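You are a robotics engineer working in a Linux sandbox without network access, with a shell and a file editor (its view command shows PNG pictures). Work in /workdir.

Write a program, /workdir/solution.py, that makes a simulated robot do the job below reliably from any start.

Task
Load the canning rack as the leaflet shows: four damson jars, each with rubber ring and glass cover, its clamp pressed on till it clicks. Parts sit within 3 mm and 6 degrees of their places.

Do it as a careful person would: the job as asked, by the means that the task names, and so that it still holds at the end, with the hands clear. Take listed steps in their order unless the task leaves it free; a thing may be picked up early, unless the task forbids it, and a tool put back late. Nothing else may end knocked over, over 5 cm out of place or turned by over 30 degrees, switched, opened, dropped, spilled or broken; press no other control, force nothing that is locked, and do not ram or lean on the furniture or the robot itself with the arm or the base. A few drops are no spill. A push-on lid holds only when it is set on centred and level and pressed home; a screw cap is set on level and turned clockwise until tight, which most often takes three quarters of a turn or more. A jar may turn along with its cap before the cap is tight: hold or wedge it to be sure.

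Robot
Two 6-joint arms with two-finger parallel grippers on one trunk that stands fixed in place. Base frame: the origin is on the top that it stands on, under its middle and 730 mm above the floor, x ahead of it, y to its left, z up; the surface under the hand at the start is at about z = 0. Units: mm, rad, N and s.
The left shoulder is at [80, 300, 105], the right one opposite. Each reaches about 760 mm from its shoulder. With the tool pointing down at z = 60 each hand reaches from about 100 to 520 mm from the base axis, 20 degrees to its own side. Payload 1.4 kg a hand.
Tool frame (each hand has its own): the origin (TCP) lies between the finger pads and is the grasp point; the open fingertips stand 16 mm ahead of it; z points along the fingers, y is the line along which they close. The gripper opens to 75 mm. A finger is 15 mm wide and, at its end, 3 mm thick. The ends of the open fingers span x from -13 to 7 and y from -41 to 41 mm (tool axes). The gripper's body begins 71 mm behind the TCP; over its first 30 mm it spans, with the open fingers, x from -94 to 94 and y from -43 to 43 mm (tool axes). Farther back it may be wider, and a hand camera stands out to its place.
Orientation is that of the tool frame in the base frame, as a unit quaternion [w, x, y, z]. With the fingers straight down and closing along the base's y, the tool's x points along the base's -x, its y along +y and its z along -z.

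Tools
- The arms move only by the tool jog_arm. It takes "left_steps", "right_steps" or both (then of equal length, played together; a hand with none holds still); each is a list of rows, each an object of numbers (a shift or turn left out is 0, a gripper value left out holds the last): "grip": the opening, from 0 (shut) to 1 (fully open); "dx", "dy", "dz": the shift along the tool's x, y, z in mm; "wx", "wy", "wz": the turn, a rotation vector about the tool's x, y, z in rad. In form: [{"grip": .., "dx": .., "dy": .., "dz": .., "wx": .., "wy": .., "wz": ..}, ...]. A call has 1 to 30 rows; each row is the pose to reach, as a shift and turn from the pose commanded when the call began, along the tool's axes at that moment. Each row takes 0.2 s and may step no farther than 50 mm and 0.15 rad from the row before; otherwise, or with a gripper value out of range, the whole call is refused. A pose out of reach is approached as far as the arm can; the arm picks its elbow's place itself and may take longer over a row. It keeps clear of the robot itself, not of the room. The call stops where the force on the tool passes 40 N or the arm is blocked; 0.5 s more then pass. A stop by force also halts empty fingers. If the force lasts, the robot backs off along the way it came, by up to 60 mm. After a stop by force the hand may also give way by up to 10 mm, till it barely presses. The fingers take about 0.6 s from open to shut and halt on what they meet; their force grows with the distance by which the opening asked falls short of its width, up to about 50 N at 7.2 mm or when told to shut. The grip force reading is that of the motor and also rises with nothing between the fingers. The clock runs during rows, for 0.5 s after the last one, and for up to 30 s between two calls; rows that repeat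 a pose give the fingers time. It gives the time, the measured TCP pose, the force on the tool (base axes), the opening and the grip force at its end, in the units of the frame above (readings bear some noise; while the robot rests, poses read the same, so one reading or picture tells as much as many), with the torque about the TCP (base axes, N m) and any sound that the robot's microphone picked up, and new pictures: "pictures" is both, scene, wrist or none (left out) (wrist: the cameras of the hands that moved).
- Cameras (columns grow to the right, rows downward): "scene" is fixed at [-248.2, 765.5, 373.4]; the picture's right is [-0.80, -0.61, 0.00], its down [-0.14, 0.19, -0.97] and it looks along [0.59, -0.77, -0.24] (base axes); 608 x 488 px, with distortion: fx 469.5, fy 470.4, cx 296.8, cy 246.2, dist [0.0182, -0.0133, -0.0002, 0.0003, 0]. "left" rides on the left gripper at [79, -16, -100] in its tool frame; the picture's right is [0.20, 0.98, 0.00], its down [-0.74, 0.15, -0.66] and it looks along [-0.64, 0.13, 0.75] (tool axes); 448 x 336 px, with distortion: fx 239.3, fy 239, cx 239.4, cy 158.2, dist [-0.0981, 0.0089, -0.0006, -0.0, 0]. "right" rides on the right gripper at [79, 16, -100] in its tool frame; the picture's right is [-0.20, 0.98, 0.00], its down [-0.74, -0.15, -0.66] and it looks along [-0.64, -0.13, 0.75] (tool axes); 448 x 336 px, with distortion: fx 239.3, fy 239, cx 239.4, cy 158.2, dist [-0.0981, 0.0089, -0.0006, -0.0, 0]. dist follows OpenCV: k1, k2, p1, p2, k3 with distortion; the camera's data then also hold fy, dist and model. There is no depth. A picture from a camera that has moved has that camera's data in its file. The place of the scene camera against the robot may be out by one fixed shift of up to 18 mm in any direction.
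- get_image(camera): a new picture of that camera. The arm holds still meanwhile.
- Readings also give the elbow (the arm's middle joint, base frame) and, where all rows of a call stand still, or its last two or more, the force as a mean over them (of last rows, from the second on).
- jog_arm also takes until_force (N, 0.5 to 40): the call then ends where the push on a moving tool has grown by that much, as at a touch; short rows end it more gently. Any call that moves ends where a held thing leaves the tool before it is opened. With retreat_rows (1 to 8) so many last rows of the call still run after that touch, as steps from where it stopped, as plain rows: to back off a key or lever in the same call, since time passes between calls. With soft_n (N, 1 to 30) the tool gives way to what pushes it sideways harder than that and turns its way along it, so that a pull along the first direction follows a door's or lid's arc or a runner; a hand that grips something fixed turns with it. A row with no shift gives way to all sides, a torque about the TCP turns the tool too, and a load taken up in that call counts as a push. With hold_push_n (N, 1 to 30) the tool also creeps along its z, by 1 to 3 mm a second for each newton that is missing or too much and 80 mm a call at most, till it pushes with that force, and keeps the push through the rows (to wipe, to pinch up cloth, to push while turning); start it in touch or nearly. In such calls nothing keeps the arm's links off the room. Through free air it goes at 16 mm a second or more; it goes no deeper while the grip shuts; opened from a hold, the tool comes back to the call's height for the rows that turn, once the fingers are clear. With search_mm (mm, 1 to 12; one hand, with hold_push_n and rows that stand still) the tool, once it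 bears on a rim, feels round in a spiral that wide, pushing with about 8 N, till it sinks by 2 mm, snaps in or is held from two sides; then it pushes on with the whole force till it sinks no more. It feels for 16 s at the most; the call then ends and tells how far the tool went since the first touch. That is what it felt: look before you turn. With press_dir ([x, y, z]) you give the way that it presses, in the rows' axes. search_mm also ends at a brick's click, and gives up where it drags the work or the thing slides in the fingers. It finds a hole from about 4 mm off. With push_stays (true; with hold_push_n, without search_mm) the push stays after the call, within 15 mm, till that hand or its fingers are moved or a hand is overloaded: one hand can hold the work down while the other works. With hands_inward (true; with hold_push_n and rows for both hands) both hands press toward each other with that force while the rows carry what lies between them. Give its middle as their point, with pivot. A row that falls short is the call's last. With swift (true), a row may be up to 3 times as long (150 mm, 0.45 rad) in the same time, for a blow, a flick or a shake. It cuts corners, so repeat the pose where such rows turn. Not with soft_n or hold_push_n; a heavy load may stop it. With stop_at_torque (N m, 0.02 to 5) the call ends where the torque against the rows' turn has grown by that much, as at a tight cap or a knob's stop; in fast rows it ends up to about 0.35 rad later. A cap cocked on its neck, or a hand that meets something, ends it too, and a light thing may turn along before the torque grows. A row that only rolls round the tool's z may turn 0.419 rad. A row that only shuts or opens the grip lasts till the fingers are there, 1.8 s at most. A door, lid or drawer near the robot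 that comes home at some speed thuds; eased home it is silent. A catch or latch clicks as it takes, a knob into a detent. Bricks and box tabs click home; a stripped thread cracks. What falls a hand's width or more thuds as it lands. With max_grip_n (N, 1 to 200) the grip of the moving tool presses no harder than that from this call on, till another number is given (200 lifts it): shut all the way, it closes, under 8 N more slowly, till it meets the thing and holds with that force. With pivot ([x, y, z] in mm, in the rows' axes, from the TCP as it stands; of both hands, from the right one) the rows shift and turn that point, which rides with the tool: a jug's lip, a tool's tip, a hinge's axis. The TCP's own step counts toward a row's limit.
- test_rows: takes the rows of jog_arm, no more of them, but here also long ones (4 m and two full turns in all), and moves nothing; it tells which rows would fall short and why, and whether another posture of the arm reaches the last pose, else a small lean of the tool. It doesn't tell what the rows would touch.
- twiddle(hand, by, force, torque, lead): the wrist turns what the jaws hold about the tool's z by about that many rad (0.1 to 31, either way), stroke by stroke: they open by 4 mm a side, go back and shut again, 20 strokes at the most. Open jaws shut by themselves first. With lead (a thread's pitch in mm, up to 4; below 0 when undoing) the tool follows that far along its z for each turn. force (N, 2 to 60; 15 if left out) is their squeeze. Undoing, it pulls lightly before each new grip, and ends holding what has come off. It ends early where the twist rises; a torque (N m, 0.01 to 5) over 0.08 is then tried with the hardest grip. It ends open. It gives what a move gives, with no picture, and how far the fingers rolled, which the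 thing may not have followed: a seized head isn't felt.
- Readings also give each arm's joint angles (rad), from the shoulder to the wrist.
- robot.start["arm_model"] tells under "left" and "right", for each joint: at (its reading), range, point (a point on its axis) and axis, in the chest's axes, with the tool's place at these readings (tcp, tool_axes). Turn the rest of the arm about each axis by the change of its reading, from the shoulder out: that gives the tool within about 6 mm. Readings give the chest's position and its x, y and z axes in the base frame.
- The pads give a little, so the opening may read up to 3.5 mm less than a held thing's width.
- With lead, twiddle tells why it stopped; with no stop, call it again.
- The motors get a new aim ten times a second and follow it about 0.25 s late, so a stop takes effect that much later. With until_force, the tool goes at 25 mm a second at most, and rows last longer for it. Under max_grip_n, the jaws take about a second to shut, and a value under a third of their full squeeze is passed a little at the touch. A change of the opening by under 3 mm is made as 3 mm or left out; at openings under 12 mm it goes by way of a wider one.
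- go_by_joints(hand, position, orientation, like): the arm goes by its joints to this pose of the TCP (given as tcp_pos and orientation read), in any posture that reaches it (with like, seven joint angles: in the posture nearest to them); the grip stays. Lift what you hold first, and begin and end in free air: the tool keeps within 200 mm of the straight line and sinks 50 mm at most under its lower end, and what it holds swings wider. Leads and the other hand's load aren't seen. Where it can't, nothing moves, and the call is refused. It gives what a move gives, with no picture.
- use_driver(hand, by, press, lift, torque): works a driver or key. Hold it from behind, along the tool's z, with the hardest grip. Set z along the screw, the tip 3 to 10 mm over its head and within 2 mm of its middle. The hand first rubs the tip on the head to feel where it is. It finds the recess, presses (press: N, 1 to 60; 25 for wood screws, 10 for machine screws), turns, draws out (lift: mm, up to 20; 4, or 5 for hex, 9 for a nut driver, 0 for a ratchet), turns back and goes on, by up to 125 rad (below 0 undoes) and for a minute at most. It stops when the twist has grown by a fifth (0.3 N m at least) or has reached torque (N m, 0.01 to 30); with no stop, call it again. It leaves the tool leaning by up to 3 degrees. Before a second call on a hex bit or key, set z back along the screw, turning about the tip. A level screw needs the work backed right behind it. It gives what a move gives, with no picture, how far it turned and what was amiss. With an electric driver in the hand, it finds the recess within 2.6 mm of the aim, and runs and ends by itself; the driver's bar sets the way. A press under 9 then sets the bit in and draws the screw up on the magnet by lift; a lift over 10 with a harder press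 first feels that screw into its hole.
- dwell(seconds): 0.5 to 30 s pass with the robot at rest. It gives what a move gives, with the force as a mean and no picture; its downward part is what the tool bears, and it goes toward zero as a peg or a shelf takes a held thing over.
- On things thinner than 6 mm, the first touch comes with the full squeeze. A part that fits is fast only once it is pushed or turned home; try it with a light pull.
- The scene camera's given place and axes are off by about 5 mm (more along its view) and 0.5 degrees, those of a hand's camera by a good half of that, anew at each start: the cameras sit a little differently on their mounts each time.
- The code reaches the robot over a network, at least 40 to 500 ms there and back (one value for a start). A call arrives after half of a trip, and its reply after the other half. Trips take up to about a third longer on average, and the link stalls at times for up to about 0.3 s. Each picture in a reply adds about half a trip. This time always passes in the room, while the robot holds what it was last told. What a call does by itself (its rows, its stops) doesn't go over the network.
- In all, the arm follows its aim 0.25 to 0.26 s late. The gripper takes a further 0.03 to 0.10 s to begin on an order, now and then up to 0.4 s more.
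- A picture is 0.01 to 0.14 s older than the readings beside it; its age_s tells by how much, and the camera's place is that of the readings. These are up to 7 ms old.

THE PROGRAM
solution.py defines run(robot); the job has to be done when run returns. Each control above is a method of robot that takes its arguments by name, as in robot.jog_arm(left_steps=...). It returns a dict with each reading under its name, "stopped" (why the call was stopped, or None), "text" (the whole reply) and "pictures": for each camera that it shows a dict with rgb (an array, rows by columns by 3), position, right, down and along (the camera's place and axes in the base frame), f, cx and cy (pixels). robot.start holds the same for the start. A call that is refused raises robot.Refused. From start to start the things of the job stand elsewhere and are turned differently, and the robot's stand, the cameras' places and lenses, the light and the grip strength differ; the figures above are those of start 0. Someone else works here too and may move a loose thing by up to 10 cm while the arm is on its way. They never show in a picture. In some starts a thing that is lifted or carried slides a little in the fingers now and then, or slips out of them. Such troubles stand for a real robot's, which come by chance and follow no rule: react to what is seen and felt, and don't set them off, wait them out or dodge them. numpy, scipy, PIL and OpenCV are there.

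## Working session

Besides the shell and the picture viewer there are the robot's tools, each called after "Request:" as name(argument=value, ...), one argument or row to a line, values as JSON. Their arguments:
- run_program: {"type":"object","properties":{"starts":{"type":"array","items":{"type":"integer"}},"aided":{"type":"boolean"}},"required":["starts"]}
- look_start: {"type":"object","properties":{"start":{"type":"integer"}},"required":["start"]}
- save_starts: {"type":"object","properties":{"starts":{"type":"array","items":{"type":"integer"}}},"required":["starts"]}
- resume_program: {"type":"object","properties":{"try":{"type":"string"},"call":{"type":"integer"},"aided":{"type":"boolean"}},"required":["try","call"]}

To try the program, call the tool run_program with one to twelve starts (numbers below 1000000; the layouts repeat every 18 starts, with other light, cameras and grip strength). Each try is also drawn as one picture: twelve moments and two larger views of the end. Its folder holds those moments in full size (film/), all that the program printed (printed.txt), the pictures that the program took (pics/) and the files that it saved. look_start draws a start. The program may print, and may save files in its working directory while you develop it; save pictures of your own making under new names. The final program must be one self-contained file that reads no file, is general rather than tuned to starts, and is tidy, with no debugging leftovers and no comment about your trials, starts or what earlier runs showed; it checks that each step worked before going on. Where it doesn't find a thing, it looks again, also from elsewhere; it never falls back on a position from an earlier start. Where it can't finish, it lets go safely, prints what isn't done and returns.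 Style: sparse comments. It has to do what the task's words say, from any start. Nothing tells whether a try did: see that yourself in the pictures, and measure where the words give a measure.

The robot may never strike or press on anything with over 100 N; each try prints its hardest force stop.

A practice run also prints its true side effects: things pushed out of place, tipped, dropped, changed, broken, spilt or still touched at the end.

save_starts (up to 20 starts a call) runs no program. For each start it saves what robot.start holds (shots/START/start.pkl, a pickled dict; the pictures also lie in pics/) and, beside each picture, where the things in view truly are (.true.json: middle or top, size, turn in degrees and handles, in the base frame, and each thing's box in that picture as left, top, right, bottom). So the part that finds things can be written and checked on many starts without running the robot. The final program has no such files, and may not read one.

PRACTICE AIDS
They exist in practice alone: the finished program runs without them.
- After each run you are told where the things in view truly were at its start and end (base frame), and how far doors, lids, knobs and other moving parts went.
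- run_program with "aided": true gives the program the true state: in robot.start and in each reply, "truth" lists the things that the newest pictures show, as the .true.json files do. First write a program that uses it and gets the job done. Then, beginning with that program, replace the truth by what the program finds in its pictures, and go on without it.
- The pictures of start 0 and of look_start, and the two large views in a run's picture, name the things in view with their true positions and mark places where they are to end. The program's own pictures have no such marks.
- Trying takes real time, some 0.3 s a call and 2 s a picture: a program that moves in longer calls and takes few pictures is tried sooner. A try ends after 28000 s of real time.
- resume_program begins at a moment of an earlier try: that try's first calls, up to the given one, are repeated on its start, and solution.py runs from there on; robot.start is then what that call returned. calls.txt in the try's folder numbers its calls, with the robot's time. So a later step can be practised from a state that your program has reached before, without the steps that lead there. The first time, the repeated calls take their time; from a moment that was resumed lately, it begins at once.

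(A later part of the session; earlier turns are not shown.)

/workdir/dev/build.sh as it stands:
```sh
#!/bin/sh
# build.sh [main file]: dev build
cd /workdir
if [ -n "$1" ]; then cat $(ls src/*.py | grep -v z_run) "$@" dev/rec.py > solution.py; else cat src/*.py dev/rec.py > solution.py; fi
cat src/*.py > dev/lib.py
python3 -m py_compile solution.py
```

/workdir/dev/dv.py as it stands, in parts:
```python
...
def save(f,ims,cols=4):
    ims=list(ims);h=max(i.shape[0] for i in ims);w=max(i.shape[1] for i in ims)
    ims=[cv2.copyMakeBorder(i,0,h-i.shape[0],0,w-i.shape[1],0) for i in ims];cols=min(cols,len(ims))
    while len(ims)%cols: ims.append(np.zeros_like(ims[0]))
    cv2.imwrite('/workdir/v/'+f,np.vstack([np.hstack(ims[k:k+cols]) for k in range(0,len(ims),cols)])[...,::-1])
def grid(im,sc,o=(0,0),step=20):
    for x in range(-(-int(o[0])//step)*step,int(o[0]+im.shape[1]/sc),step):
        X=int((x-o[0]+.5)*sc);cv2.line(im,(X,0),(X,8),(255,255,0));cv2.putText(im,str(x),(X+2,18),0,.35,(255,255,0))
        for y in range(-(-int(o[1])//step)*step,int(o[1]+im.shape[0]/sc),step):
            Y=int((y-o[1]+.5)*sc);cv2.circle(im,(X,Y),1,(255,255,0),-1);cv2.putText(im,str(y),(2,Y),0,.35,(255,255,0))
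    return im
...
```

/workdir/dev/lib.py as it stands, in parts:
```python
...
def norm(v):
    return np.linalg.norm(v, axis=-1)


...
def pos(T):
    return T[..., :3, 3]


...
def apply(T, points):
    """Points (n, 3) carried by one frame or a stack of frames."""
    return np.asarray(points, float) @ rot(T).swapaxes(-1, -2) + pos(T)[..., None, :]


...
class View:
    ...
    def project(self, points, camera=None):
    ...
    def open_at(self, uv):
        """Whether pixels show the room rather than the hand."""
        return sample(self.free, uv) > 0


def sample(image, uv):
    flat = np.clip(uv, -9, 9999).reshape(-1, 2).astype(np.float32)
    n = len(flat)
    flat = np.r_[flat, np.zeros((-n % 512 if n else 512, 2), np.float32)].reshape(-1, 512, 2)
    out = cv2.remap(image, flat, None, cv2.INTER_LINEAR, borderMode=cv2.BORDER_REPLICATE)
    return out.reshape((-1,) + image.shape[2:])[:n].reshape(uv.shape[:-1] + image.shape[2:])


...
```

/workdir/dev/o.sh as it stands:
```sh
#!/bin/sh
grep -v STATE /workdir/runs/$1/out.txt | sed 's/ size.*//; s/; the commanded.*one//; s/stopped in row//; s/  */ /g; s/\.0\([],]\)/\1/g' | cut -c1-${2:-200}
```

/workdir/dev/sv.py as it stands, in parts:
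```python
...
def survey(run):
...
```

Request:
run_program(
  starts=[18,21,23,25,26,27,28,29,30,32],
  aided=true,
)

```text
start 18: the program ran to its end; ended at 276 s after 142 calls; force stops 0; side effects: none; picture: runs/029_start18/film.png
truly, at the start (base frame, mm): damson jar middle [183.0, 224.0, 40.0], turned 38.0 degrees; rubber sealing ring middle [292.0, -290.0, 27.0], turned -90.0 degrees; glass jar cover middle [292.0, 295.0, 29.0], turned -90.0 degrees; damson jar middle [148.0, -60.0, 28.0], turned 82.0 degrees; rubber sealing ring middle [292.0, -385.0, 27.0], turned -90.0 degrees; glass jar cover middle [392.0, 295.0, 29.0], turned -90.0 degrees; damson jar middle [405.0, 87.0, 47.0], turned -143.0 degrees; rubber sealing ring middle [392.0, -290.0, 27.0], turned -90.0 degrees; glass jar cover middle [492.0, 195.0, 29.0], turned -90.0 degrees; damson jar middle [495.0, 296.0, 47.0], turned -84.0 degrees; rubber sealing ring middle [392.0, -385.0, 27.0], turned -90.0 degrees; glass jar cover middle [492.0, 95.0, 29.0], turned -90.0 degrees; spring clamp middle [219.0, -491.0, 19.0], turned 157.0 degrees; spring clamp middle [369.0, -476.0, 19.0], turned -55.0 degrees; spring clamp middle [548.0, -433.0, 17.0], turned 2.0 degrees; spring clamp middle [461.0, -389.0, 19.0], turned 85.0 degrees
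truly, at the end (base frame, mm): damson jar middle [183.0, 224.0, 40.0], turned 38.0 degrees; rubber sealing ring middle [292.0, -290.0, 27.0], turned -90.0 degrees; glass jar cover middle [292.0, 295.0, 29.0], turned -90.0 degrees; damson jar middle [148.0, -60.0, 28.0], turned 82.0 degrees; rubber sealing ring middle [292.0, -385.0, 27.0], turned -90.0 degrees; glass jar cover middle [392.0, 295.0, 29.0], turned -90.0 degrees; damson jar middle [405.0, 87.0, 47.0], turned -143.0 degrees; rubber sealing ring middle [392.0, -290.0, 27.0], turned -90.0 degrees; glass jar cover middle [492.0, 195.0, 29.0], turned -90.0 degrees; damson jar middle [495.0, 296.0, 47.0], turned -84.0 degrees; rubber sealing ring middle [392.0, -385.0, 27.0], turned -90.0 degrees; glass jar cover middle [492.0, 95.0, 29.0], turned -90.0 degrees; spring clamp middle [219.0, -491.0, 19.0], turned 157.0 degrees; spring clamp middle [369.0, -476.0, 19.0], turned -55.0 degrees; spring clamp middle [548.0, -433.0, 17.0], turned 2.0 degrees; spring clamp middle [461.0, -389.0, 19.0], turned 85.0 degrees

start 21: the program ran to its end; ended at 353 s after 154 calls; force stops 0; side effects: none; picture: runs/029_start21/film.png
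truly, at the start (base frame, mm): damson jar middle [150.0, 50.0, 28.0], turned -86.0 degrees; rubber sealing ring middle [292.0, -90.0, 27.0], turned -90.0 degrees; glass jar cover middle [292.0, 495.0, 29.0], turned -90.0 degrees; damson jar middle [143.0, 382.0, 28.0], turned 94.0 degrees; rubber sealing ring middle [292.0, -185.0, 27.0], turned -90.0 degrees; glass jar cover middle [392.0, 495.0, 29.0], turned -90.0 degrees; damson jar middle [392.0, 295.0, 47.0], turned -81.0 degrees; rubber sealing ring middle [392.0, -90.0, 27.0], turned -90.0 degrees; glass jar cover middle [492.0, 395.0, 29.0], turned -90.0 degrees; damson jar middle [413.0, 410.0, 47.0], turned 86.0 degrees; rubber sealing ring middle [392.0, -185.0, 27.0], turned -90.0 degrees; glass jar cover middle [492.0, 295.0, 29.0], turned -90.0 degrees; spring clamp middle [205.0, -376.0, 17.0], turned 10.0 degrees; spring clamp middle [517.0, -250.0, 19.0], turned 117.0 degrees; spring clamp middle [570.0, -82.0, 17.0], turned 112.0 degrees; spring clamp middle [535.0, 42.0, 19.0], turned 146.0 degrees
truly, at the end (base frame, mm): damson jar middle [150.0, 50.0, 28.0], turned -86.0 degrees; rubber sealing ring middle [292.0, -90.0, 27.0], turned -90.0 degrees; glass jar cover middle [292.0, 495.0, 29.0], turned -90.0 degrees; damson jar middle [143.0, 382.0, 28.0], turned 94.0 degrees; rubber sealing ring middle [292.0, -185.0, 27.0], turned -90.0 degrees; glass jar cover middle [392.0, 495.0, 29.0], turned -90.0 degrees; damson jar middle [392.0, 295.0, 47.0], turned -81.0 degrees; rubber sealing ring middle [392.0, -90.0, 27.0], turned -90.0 degrees; glass jar cover middle [492.0, 395.0, 29.0], turned -90.0 degrees; damson jar middle [413.0, 410.0, 47.0], turned 86.0 degrees; glass jar cover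 middle [492.0, 295.0, 29.0], turned -90.0 degrees; spring clamp middle [205.0, -376.0, 17.0], turned 10.0 degrees; spring clamp middle [517.0, -250.0, 19.0], turned 117.0 degrees; spring clamp middle [570.0, -82.0, 17.0], turned 112.0 degrees; spring clamp middle [535.0, 42.0, 19.0], turned 146.0 degrees; canning rack middle [377.0, 100.0, 34.0], turned -90.0 degrees

start 23: the program ran to its end; ended at 310 s after 146 calls; force stops 0; side effects: none; picture: runs/029_start23/film.png
truly, at the start (base frame, mm): damson jar middle [215.0, 193.0, 47.0], turned 147.0 degrees; rubber sealing ring middle [292.0, -190.0, 27.0], turned -90.0 degrees; glass jar cover middle [292.0, 395.0, 29.0], turned -90.0 degrees; damson jar middle [143.0, 69.0, 28.0], turned 93.0 degrees; rubber sealing ring middle [292.0, -285.0, 27.0], turned -90.0 degrees; glass jar cover middle [392.0, 395.0, 29.0], turned -90.0 degrees; damson jar middle [401.0, 248.0, 47.0], turned -129.0 degrees; rubber sealing ring middle [392.0, -190.0, 27.0], turned -90.0 degrees; glass jar cover middle [492.0, 295.0, 29.0], turned -90.0 degrees; damson jar middle [363.0, 490.0, 40.0], turned -8.0 degrees; rubber sealing ring middle [392.0, -285.0, 27.0], turned -90.0 degrees; glass jar cover middle [492.0, 195.0, 29.0], turned -90.0 degrees; spring clamp middle [177.0, -371.0, 7.0], turned 7.0 degrees; spring clamp middle [403.0, -397.0, 19.0], turned -70.0 degrees; spring clamp middle [544.0, -253.0, 19.0], turned 123.0 degrees; spring clamp middle [474.0, -334.0, 19.0], turned -165.0 degrees
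truly, at the end (base frame, mm): damson jar middle [215.0, 193.0, 47.0], turned 147.0 degrees; rubber sealing ring middle [292.0, -190.0, 27.0], turned -90.0 degrees; glass jar cover middle [292.0, 395.0, 29.0], turned -90.0 degrees; damson jar middle [143.0, 69.0, 28.0], turned 93.0 degrees; rubber sealing ring middle [292.0, -285.0, 27.0], turned -90.0 degrees; glass jar cover middle [392.0, 395.0, 29.0], turned -90.0 degrees; damson jar middle [401.0, 248.0, 47.0], turned -129.0 degrees; rubber sealing ring middle [392.0, -190.0, 27.0], turned -90.0 degrees; glass jar cover middle [492.0, 295.0, 29.0], turned -90.0 degrees; damson jar middle [363.0, 490.0, 40.0], turned -8.0 degrees; rubber sealing ring middle [392.0, -285.0, 27.0], turned -90.0 degrees; glass jar cover middle [492.0, 195.0, 29.0], turned -90.0 degrees; spring clamp middle [177.0, -371.0, 7.0], turned 7.0 degrees; spring clamp middle [403.0, -397.0, 19.0], turned -70.0 degrees; spring clamp middle [544.0, -253.0, 19.0], turned 123.0 degrees; spring clamp middle [474.0, -334.0, 19.0], turned -165.0 degrees

start 25: the program ran to its end; ended at 309 s after 131 calls; force stops 0; side effects: none; picture: runs/029_start25/film.png
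truly, at the start (base frame, mm): damson jar middle [184.0, 11.0, 35.0], turned 73.0 degrees; rubber sealing ring middle [292.0, -290.0, 27.0], turned -90.0 degrees; glass jar cover middle [292.0, 295.0, 29.0], turned -90.0 degrees; damson jar middle [273.0, 108.0, 47.0], turned -178.0 degrees; rubber sealing ring middle [292.0, -385.0, 27.0], turned -90.0 degrees; glass jar cover middle [392.0, 295.0, 29.0], turned -90.0 degrees; damson jar middle [494.0, 285.0, 47.0], turned -146.0 degrees; rubber sealing ring middle [392.0, -290.0, 27.0], turned -90.0 degrees; glass jar cover middle [492.0, 195.0, 29.0], turned -90.0 degrees; damson jar middle [397.0, 70.0, 47.0], turned 14.0 degrees; rubber sealing ring middle [392.0, -385.0, 27.0], turned -90.0 degrees; glass jar cover middle [492.0, 95.0, 29.0], turned -90.0 degrees; spring clamp middle [192.0, -203.0, 14.0], turned -42.0 degrees; spring clamp middle [447.0, -310.0, 19.0], turned 87.0 degrees; spring clamp middle [496.0, -540.0, 19.0], turned 20.0 degrees; spring clamp middle [536.0, -298.0, 19.0], turned -151.0 degrees
truly, at the end (base frame, mm): damson jar middle [184.0, 11.0, 35.0], turned 73.0 degrees; rubber sealing ring middle [292.0, -290.0, 27.0], turned -90.0 degrees; glass jar cover middle [292.0, 295.0, 29.0], turned -90.0 degrees; damson jar middle [273.0, 108.0, 47.0], turned -178.0 degrees; rubber sealing ring middle [292.0, -385.0, 27.0], turned -90.0 degrees; glass jar cover middle [392.0, 295.0, 29.0], turned -90.0 degrees; damson jar middle [494.0, 285.0, 47.0], turned -146.0 degrees; rubber sealing ring middle [392.0, -290.0, 27.0], turned -90.0 degrees; glass jar cover middle [492.0, 195.0, 29.0], turned -90.0 degrees; damson jar middle [397.0, 70.0, 47.0], turned 14.0 degrees; rubber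 sealing ring middle [392.0, -385.0, 27.0], turned -90.0 degrees; glass jar cover middle [492.0, 95.0, 29.0], turned -90.0 degrees; spring clamp middle [185.0, -141.0, 17.0], turned -67.0 degrees; spring clamp middle [447.0, -310.0, 19.0], turned 87.0 degrees; spring clamp middle [496.0, -540.0, 19.0], turned 20.0 degrees; spring clamp middle [536.0, -298.0, 19.0], turned -151.0 degrees

start 26: the program ran to its end; ended at 293 s after 136 calls; force stops 0; side effects: none; picture: runs/029_start26/film.png
truly, at the start (base frame, mm): damson jar middle [122.0, -85.0, 35.0], turned 1.0 degrees; rubber sealing ring middle [242.0, -240.0, 27.0], turned -90.0 degrees; damson jar middle [103.0, 95.0, 28.0], turned -92.0 degrees; rubber sealing ring middle [242.0, -335.0, 27.0], turned -90.0 degrees; glass jar cover middle [342.0, 345.0, 29.0], turned -90.0 degrees; damson jar middle [319.0, 145.0, 47.0], turned -114.0 degrees; rubber sealing ring middle [342.0, -240.0, 27.0], turned -90.0 degrees; glass jar cover middle [442.0, 245.0, 29.0], turned -90.0 degrees; damson jar middle [342.0, 245.0, 47.0], turned -69.0 degrees; rubber sealing ring middle [342.0, -335.0, 27.0], turned -90.0 degrees; glass jar cover middle [442.0, 145.0, 29.0], turned -90.0 degrees; spring clamp middle [134.0, -484.0, 15.0], turned -1.0 degrees; spring clamp middle [405.0, -213.0, 19.0], turned 110.0 degrees; spring clamp middle [462.0, -295.0, 19.0], turned -167.0 degrees; spring clamp middle [438.0, -513.0, 18.0], turned 36.0 degrees; canning leaflet middle [599.0, 290.0, 133.0], turned -90.0 degrees
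truly, at the end (base frame, mm): damson jar middle [122.0, -85.0, 35.0], turned 1.0 degrees; rubber sealing ring middle [242.0, -240.0, 27.0], turned -90.0 degrees; glass jar cover middle [242.0, 345.0, 29.0], turned -90.0 degrees; damson jar middle [103.0, 95.0, 28.0], turned -92.0 degrees; rubber sealing ring middle [242.0, -335.0, 27.0], turned -90.0 degrees; glass jar cover middle [342.0, 345.0, 29.0], turned -90.0 degrees; damson jar middle [319.0, 145.0, 47.0], turned -114.0 degrees; rubber sealing ring middle [342.0, -240.0, 27.0], turned -90.0 degrees; glass jar cover middle [442.0, 245.0, 29.0], turned -90.0 degrees; damson jar middle [342.0, 245.0, 47.0], turned -69.0 degrees; rubber sealing ring middle [342.0, -335.0, 27.0], turned -90.0 degrees; glass jar cover middle [442.0, 145.0, 29.0], turned -90.0 degrees; spring clamp middle [134.0, -484.0, 15.0], turned -1.0 degrees; spring clamp middle [405.0, -213.0, 19.0], turned 110.0 degrees; spring clamp middle [462.0, -295.0, 19.0], turned -167.0 degrees; spring clamp middle [438.0, -513.0, 18.0], turned 36.0 degrees

start 27: the program ran to its end; ended at 292 s after 145 calls; force stops 0; side effects: none; picture: runs/029_start27/film.png
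truly, at the start (base frame, mm): damson jar middle [151.0, 275.0, 28.0], turned -91.0 degrees; rubber sealing ring middle [292.0, -390.0, 27.0], turned -90.0 degrees; glass jar cover middle [292.0, 195.0, 29.0], turned -90.0 degrees; damson jar middle [145.0, 128.0, 28.0], turned -88.0 degrees; rubber sealing ring middle [292.0, -485.0, 27.0], turned -90.0 degrees; glass jar cover middle [392.0, 195.0, 29.0], turned -90.0 degrees; damson jar middle [375.0, -13.0, 47.0], turned -165.0 degrees; rubber sealing ring middle [392.0, -390.0, 27.0], turned -90.0 degrees; glass jar cover middle [492.0, 95.0, 29.0], turned -90.0 degrees; damson jar middle [392.0, 95.0, 47.0], turned -69.0 degrees; rubber sealing ring middle [392.0, -485.0, 27.0], turned -90.0 degrees; glass jar cover middle [492.0, -5.0, 29.0], turned -90.0 degrees; spring clamp middle [176.0, -604.0, 7.0], turned -88.0 degrees; spring clamp middle [332.0, -595.0, 29.0], turned -90.0 degrees; spring clamp middle [460.0, -569.0, 19.0], turned 100.0 degrees; spring clamp middle [535.0, -566.0, 19.0], turned 166.0 degrees
truly, at the end (base frame, mm): damson jar middle [151.0, 275.0, 28.0], turned -91.0 degrees; rubber sealing ring middle [292.0, -390.0, 27.0], turned -90.0 degrees; glass jar cover middle [292.0, 195.0, 29.0], turned -90.0 degrees; damson jar middle [145.0, 128.0, 28.0], turned -88.0 degrees; rubber sealing ring middle [292.0, -485.0, 27.0], turned -90.0 degrees; glass jar cover middle [392.0, 195.0, 29.0], turned -90.0 degrees; damson jar middle [375.0, -13.0, 47.0], turned -165.0 degrees; rubber sealing ring middle [392.0, -390.0, 27.0], turned -90.0 degrees; glass jar cover middle [492.0, 95.0, 29.0], turned -90.0 degrees; damson jar middle [392.0, 95.0, 47.0], turned -69.0 degrees; rubber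 sealing ring middle [392.0, -485.0, 27.0], turned -90.0 degrees; glass jar cover middle [492.0, -5.0, 29.0], turned -90.0 degrees; spring clamp middle [176.0, -604.0, 7.0], turned -88.0 degrees; spring clamp middle [332.0, -595.0, 29.0], turned -90.0 degrees; spring clamp middle [460.0, -569.0, 19.0], turned 100.0 degrees; spring clamp middle [535.0, -566.0, 19.0], turned 166.0 degrees

start 28: the program ran to its end; ended at 348 s after 144 calls; force stops 0; side effects: none; picture: runs/029_start28/film.png
truly, at the start (base frame, mm): damson jar middle [180.0, 73.0, 40.0], turned -118.0 degrees; rubber sealing ring middle [292.0, -390.0, 27.0], turned -90.0 degrees; glass jar cover middle [292.0, 195.0, 29.0], turned -90.0 degrees; damson jar middle [292.0, 95.0, 47.0], turned -93.0 degrees; rubber sealing ring middle [292.0, -485.0, 27.0], turned -90.0 degrees; glass jar cover middle [392.0, 195.0, 29.0], turned -90.0 degrees; damson jar middle [443.0, 337.0, 28.0], turned 1.0 degrees; rubber sealing ring middle [392.0, -390.0, 27.0], turned -90.0 degrees; glass jar cover middle [492.0, 95.0, 29.0], turned -90.0 degrees; damson jar middle [401.0, 18.0, 47.0], turned -13.0 degrees; rubber sealing ring middle [392.0, -485.0, 27.0], turned -90.0 degrees; glass jar cover middle [492.0, -5.0, 29.0], turned -90.0 degrees; spring clamp middle [232.0, -444.0, 19.0], turned -87.0 degrees; spring clamp middle [497.0, -655.0, 19.0], turned -117.0 degrees; spring clamp middle [472.0, -514.0, 19.0], turned 119.0 degrees; spring clamp middle [480.0, -382.0, 19.0], turned 135.0 degrees
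truly, at the end (base frame, mm): damson jar middle [180.0, 73.0, 40.0], turned -118.0 degrees; rubber sealing ring middle [292.0, -390.0, 27.0], turned -90.0 degrees; glass jar cover middle [292.0, 195.0, 29.0], turned -90.0 degrees; damson jar middle [292.0, 95.0, 47.0], turned -93.0 degrees; glass jar cover middle [392.0, 195.0, 29.0], turned -90.0 degrees; damson jar middle [443.0, 337.0, 28.0], turned 1.0 degrees; rubber sealing ring middle [392.0, -390.0, 27.0], turned -90.0 degrees; glass jar cover middle [492.0, 95.0, 29.0], turned -90.0 degrees; damson jar middle [401.0, 18.0, 47.0], turned -13.0 degrees; rubber sealing ring middle [392.0, -485.0, 27.0], turned -90.0 degrees; glass jar cover middle [492.0, -5.0, 29.0], turned -90.0 degrees; spring clamp middle [232.0, -444.0, 19.0], turned -87.0 degrees; spring clamp middle [497.0, -655.0, 19.0], turned -117.0 degrees; spring clamp middle [472.0, -514.0, 19.0], turned 119.0 degrees; spring clamp middle [480.0, -382.0, 19.0], turned 135.0 degrees; canning rack middle [377.0, -200.0, 34.0], turned -90.0 degrees

start 29: the program ran to its end; ended at 286 s after 143 calls; force stops 0; side effects: none; picture: runs/029_start29/film.png
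truly, at the start (base frame, mm): damson jar middle [177.0, 58.0, 35.0], turned 30.0 degrees; rubber sealing ring middle [292.0, -390.0, 27.0], turned -90.0 degrees; glass jar cover middle [292.0, 195.0, 29.0], turned -90.0 degrees; damson jar middle [184.0, 154.0, 40.0], turned 105.0 degrees; rubber sealing ring middle [292.0, -485.0, 27.0], turned -90.0 degrees; glass jar cover middle [392.0, 195.0, 29.0], turned -90.0 degrees; damson jar middle [392.0, -5.0, 47.0], turned -81.0 degrees; rubber sealing ring middle [392.0, -390.0, 27.0], turned -90.0 degrees; glass jar cover middle [492.0, 95.0, 29.0], turned -90.0 degrees; damson jar middle [392.0, 95.0, 47.0], turned -69.0 degrees; rubber sealing ring middle [392.0, -485.0, 27.0], turned -90.0 degrees; glass jar cover middle [492.0, -5.0, 29.0], turned -90.0 degrees; spring clamp middle [192.0, -350.0, 15.0], turned -152.0 degrees; spring clamp middle [496.0, -445.0, 19.0], turned -111.0 degrees; spring clamp middle [432.0, -586.0, 19.0], turned -38.0 degrees; spring clamp middle [542.0, -635.0, 19.0], turned -14.0 degrees
truly, at the end (base frame, mm): damson jar middle [177.0, 58.0, 35.0], turned 30.0 degrees; rubber sealing ring middle [292.0, -390.0, 27.0], turned -90.0 degrees; glass jar cover middle [292.0, 195.0, 29.0], turned -90.0 degrees; damson jar middle [184.0, 154.0, 40.0], turned 105.0 degrees; rubber sealing ring middle [292.0, -485.0, 27.0], turned -90.0 degrees; glass jar cover middle [392.0, 195.0, 29.0], turned -90.0 degrees; damson jar middle [392.0, -5.0, 47.0], turned -81.0 degrees; rubber sealing ring middle [392.0, -390.0, 27.0], turned -90.0 degrees; glass jar cover middle [492.0, 95.0, 29.0], turned -90.0 degrees; damson jar middle [392.0, 95.0, 47.0], turned -69.0 degrees; rubber sealing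 ring middle [392.0, -485.0, 27.0], turned -90.0 degrees; glass jar cover middle [492.0, -5.0, 29.0], turned -90.0 degrees; spring clamp middle [192.0, -350.0, 15.0], turned -152.0 degrees; spring clamp middle [496.0, -445.0, 19.0], turned -111.0 degrees; spring clamp middle [432.0, -586.0, 19.0], turned -38.0 degrees; spring clamp middle [542.0, -635.0, 19.0], turned -14.0 degrees

start 30: the program ran to its end; ended at 371 s after 148 calls; force stops 0; side effects: none; picture: runs/029_start30/film.png
truly, at the start (base frame, mm): damson jar middle [143.0, 449.0, 28.0], turned -92.0 degrees; rubber sealing ring middle [292.0, -140.0, 27.0], turned -90.0 degrees; glass jar cover middle [292.0, 445.0, 29.0], turned -90.0 degrees; damson jar middle [144.0, 70.0, 28.0], turned -90.0 degrees; rubber sealing ring middle [292.0, -235.0, 27.0], turned -90.0 degrees; glass jar cover middle [392.0, 445.0, 29.0], turned -90.0 degrees; damson jar middle [473.0, 489.0, 47.0], turned -160.0 degrees; rubber sealing ring middle [392.0, -140.0, 27.0], turned -90.0 degrees; glass jar cover middle [492.0, 345.0, 29.0], turned -90.0 degrees; damson jar middle [408.0, 339.0, 47.0], turned -33.0 degrees; rubber sealing ring middle [392.0, -235.0, 27.0], turned -90.0 degrees; glass jar cover middle [492.0, 245.0, 29.0], turned -90.0 degrees; spring clamp middle [208.0, -253.0, 18.0], turned -167.0 degrees; spring clamp middle [544.0, -357.0, 19.0], turned -24.0 degrees; spring clamp middle [461.0, -326.0, 19.0], turned -101.0 degrees; spring clamp middle [476.0, -145.0, 19.0], turned -24.0 degrees
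truly, at the end (base frame, mm): damson jar middle [143.0, 449.0, 28.0], turned -92.0 degrees; rubber sealing ring middle [292.0, -140.0, 27.0], turned -90.0 degrees; glass jar cover middle [292.0, 445.0, 29.0], turned -90.0 degrees; damson jar middle [144.0, 70.0, 28.0], turned -90.0 degrees; rubber sealing ring middle [292.0, -235.0, 27.0], turned -90.0 degrees; glass jar cover middle [392.0, 445.0, 29.0], turned -90.0 degrees; damson jar middle [473.0, 489.0, 47.0], turned -160.0 degrees; rubber sealing ring middle [392.0, -140.0, 27.0], turned -90.0 degrees; glass jar cover middle [492.0, 345.0, 29.0], turned -90.0 degrees; damson jar middle [408.0, 339.0, 47.0], turned -33.0 degrees; rubber sealing ring middle [392.0, -235.0, 27.0], turned -90.0 degrees; glass jar cover middle [492.0, 245.0, 29.0], turned -90.0 degrees; spring clamp middle [208.0, -253.0, 18.0], turned -167.0 degrees; spring clamp middle [544.0, -357.0, 19.0], turned -24.0 degrees; spring clamp middle [461.0, -326.0, 19.0], turned -101.0 degrees; spring clamp middle [476.0, -145.0, 19.0], turned -24.0 degrees

start 32: the program ran to its end; ended at 296 s after 145 calls; force stops 0; side effects: none; picture: runs/029_start32/film.png
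truly, at the start (base frame, mm): damson jar middle [148.0, 444.0, 28.0], turned 82.0 degrees; rubber sealing ring middle [292.0, -140.0, 27.0], turned -90.0 degrees; glass jar cover middle [292.0, 445.0, 29.0], turned -90.0 degrees; damson jar middle [147.0, 241.0, 28.0], turned 84.0 degrees; rubber sealing ring middle [292.0, -235.0, 27.0], turned -90.0 degrees; glass jar cover middle [392.0, 445.0, 29.0], turned -90.0 degrees; damson jar middle [473.0, 500.0, 47.0], turned 2.0 degrees; rubber sealing ring middle [392.0, -140.0, 27.0], turned -90.0 degrees; glass jar cover middle [492.0, 345.0, 29.0], turned -90.0 degrees; damson jar middle [403.0, 361.0, 47.0], turned 21.0 degrees; rubber sealing ring middle [392.0, -235.0, 27.0], turned -90.0 degrees; glass jar cover middle [492.0, 245.0, 29.0], turned -90.0 degrees; spring clamp middle [192.0, -239.0, 14.0], turned 110.0 degrees; spring clamp middle [374.0, -420.0, 15.0], turned 2.0 degrees; spring clamp middle [501.0, -337.0, 19.0], turned -156.0 degrees; spring clamp middle [461.0, -199.0, 19.0], turned 120.0 degrees
truly, at the end (base frame, mm): damson jar middle [148.0, 444.0, 28.0], turned 82.0 degrees; rubber sealing ring middle [292.0, -140.0, 27.0], turned -90.0 degrees; glass jar cover middle [292.0, 445.0, 29.0], turned -90.0 degrees; damson jar middle [147.0, 241.0, 28.0], turned 84.0 degrees; rubber sealing ring middle [292.0, -235.0, 27.0], turned -90.0 degrees; glass jar cover middle [392.0, 445.0, 29.0], turned -90.0 degrees; damson jar middle [473.0, 500.0, 47.0], turned 2.0 degrees; rubber sealing ring middle [392.0, -140.0, 27.0], turned -90.0 degrees; glass jar cover middle [492.0, 345.0, 29.0], turned -90.0 degrees; damson jar middle [403.0, 361.0, 47.0], turned 21.0 degrees; rubber sealing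 ring middle [392.0, -235.0, 27.0], turned -90.0 degrees; glass jar cover middle [492.0, 245.0, 29.0], turned -90.0 degrees; spring clamp middle [192.0, -239.0, 14.0], turned 110.0 degrees; spring clamp middle [374.0, -420.0, 15.0], turned 2.0 degrees; spring clamp middle [459.0, -275.0, 19.0], turned -157.0 degrees; spring clamp middle [461.0, -199.0, 19.0], turned 120.0 degrees
```

```bash
cd /workdir; for r in runs/029*; do echo $r $(dev/o.sh $(basename $r) | grep -e SURVEY -e clamp -e damson -e rror | awk '{print $NF}') $(dev/o.sh $(basename $r) | grep 'tune right' | cut -d' ' -f4-9); done
```

```text
runs/029_start18 30 3 3 3 3 3 3 0.98 14 0.7 [ 377.67 -100.01
runs/029_start21 33 3 4 3 3 3 3 0.95 14 0.74 [374.68 105.77 18.
runs/029_start23 33 3 3 3 3 3 3 0.98 14 1.19 [378.06 0.11 18.
runs/029_start25 32 3 3 3 3 0.98 14 0.91 [376.62 -99.55 18.
runs/029_start26 32 3 3 3 3 3 0.98 14 0.93 [328.07 -51.92 18.
runs/029_start27 31 4 3 3 3 3 3 0.98 14 0.77 [ 377.51 -200.8
runs/029_start28 32 3 3 3 3 3 3 0.98 14 0.77 [ 376.91 -200.64
runs/029_start29 33 3 3 3 3 3 0.99 14 0.83 [ 377.49 -201.01
runs/029_start30 31 3 3 3 3 3 3 0.99 14 0.76 [378.19 49.85 18.
runs/029_start32 31 3 3 3 3 3 3 0.98 14 0.74 [378.69 49.83 18.
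```

```bash
cd /workdir
cat > src/h_find.py <<'E'


# ------------------------------------------------------------ finding things

MAP_STEP = 2.5


def top_view(views, grid, level):
    """The middle value over all views of each place's colour, and of how much darker it is than its surroundings."""
    points = np.dstack([grid, np.full(grid.shape[:2], level)])
    layers = []
    for view in views:
        uv = view.project(points)
        seen = view.open_at(uv) & (norm(points - pos(view.camera)) < 450)
        if seen.any():
            colour = sample(view.log, uv) - view.arm.tint
            grey = np.clip(colour.mean(-1) * 60 + 170, 0, 255).astype(np.uint8)
            dark = (cv2.medianBlur(grey, 25).astype(np.float32) - grey) / 60
            layers.append(np.where(seen[..., None], np.dstack([colour, dark]), np.nan).astype(np.float16))
    layers = np.sort(layers, 0)
    count = np.sum(~np.isnan(layers[..., :1]), 0, keepdims=True)
    return np.nan_to_num(np.mean([np.take_along_axis(layers, k, 0)[0] for k in ((count - 1) // 2, count // 2)], 0, np.float32))
E
cat > dev/p11.py <<'E'
import sys,time;sys.path.insert(0,'/workdir/dev')
from sv import *
ims=[]
for run in sys.argv[1:]:
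    V,rack,T,_=survey(run);t0=time.time()
    B=np.array([[x,y,-6] for x in range(-160,161,20) for y in range(-450,451,20)]);B=apply(rack,B)
    for side in('left','right'):
        c=np.concatenate([sample(v.log,v.project(B))[v.open_at(v.project(B))] for v in V if v.arm.side==side])
        for v in V:
            if v.arm.side==side: v.arm.tint=np.median(c,0)
    g=np.stack(np.meshgrid(np.arange(690,40,-2.5),np.arange(rack[1,3]+590,rack[1,3]-590,-2.5),indexing='ij'),-1)
    a,b=top_view(V,g,20),top_view(V,g,45);print(time.time()-t0)
    def sh(m,s): return cv2.cvtColor(np.clip(m*s,0,255).astype(np.uint8),cv2.COLOR_GRAY2RGB)
    r,gg,bl=np.moveaxis(a[...,:3],-1,0);R,G,Bl=np.moveaxis(b[...,:3],-1,0)
    ims+=[sh(np.minimum(R-G,Bl-G+.2),400),sh(np.minimum(r-gg-.25,gg-bl),400),sh(gg-r,1500),sh(a[...,3],300)]
save('a.png',ims,4)
E
dev/build.sh; python3 dev/p11.py 029_start18 029_start26 029_start29 029_start21
```

```text
1.336594581604004
1.28891921043396
1.3126659393310547
1.2768502235412598
numpy/_core/_methods.py:134: RuntimeWarning: invalid value encountered in reduce
  ret = umr_sum(arr, axis, dtype, out, keepdims, where=where)
```

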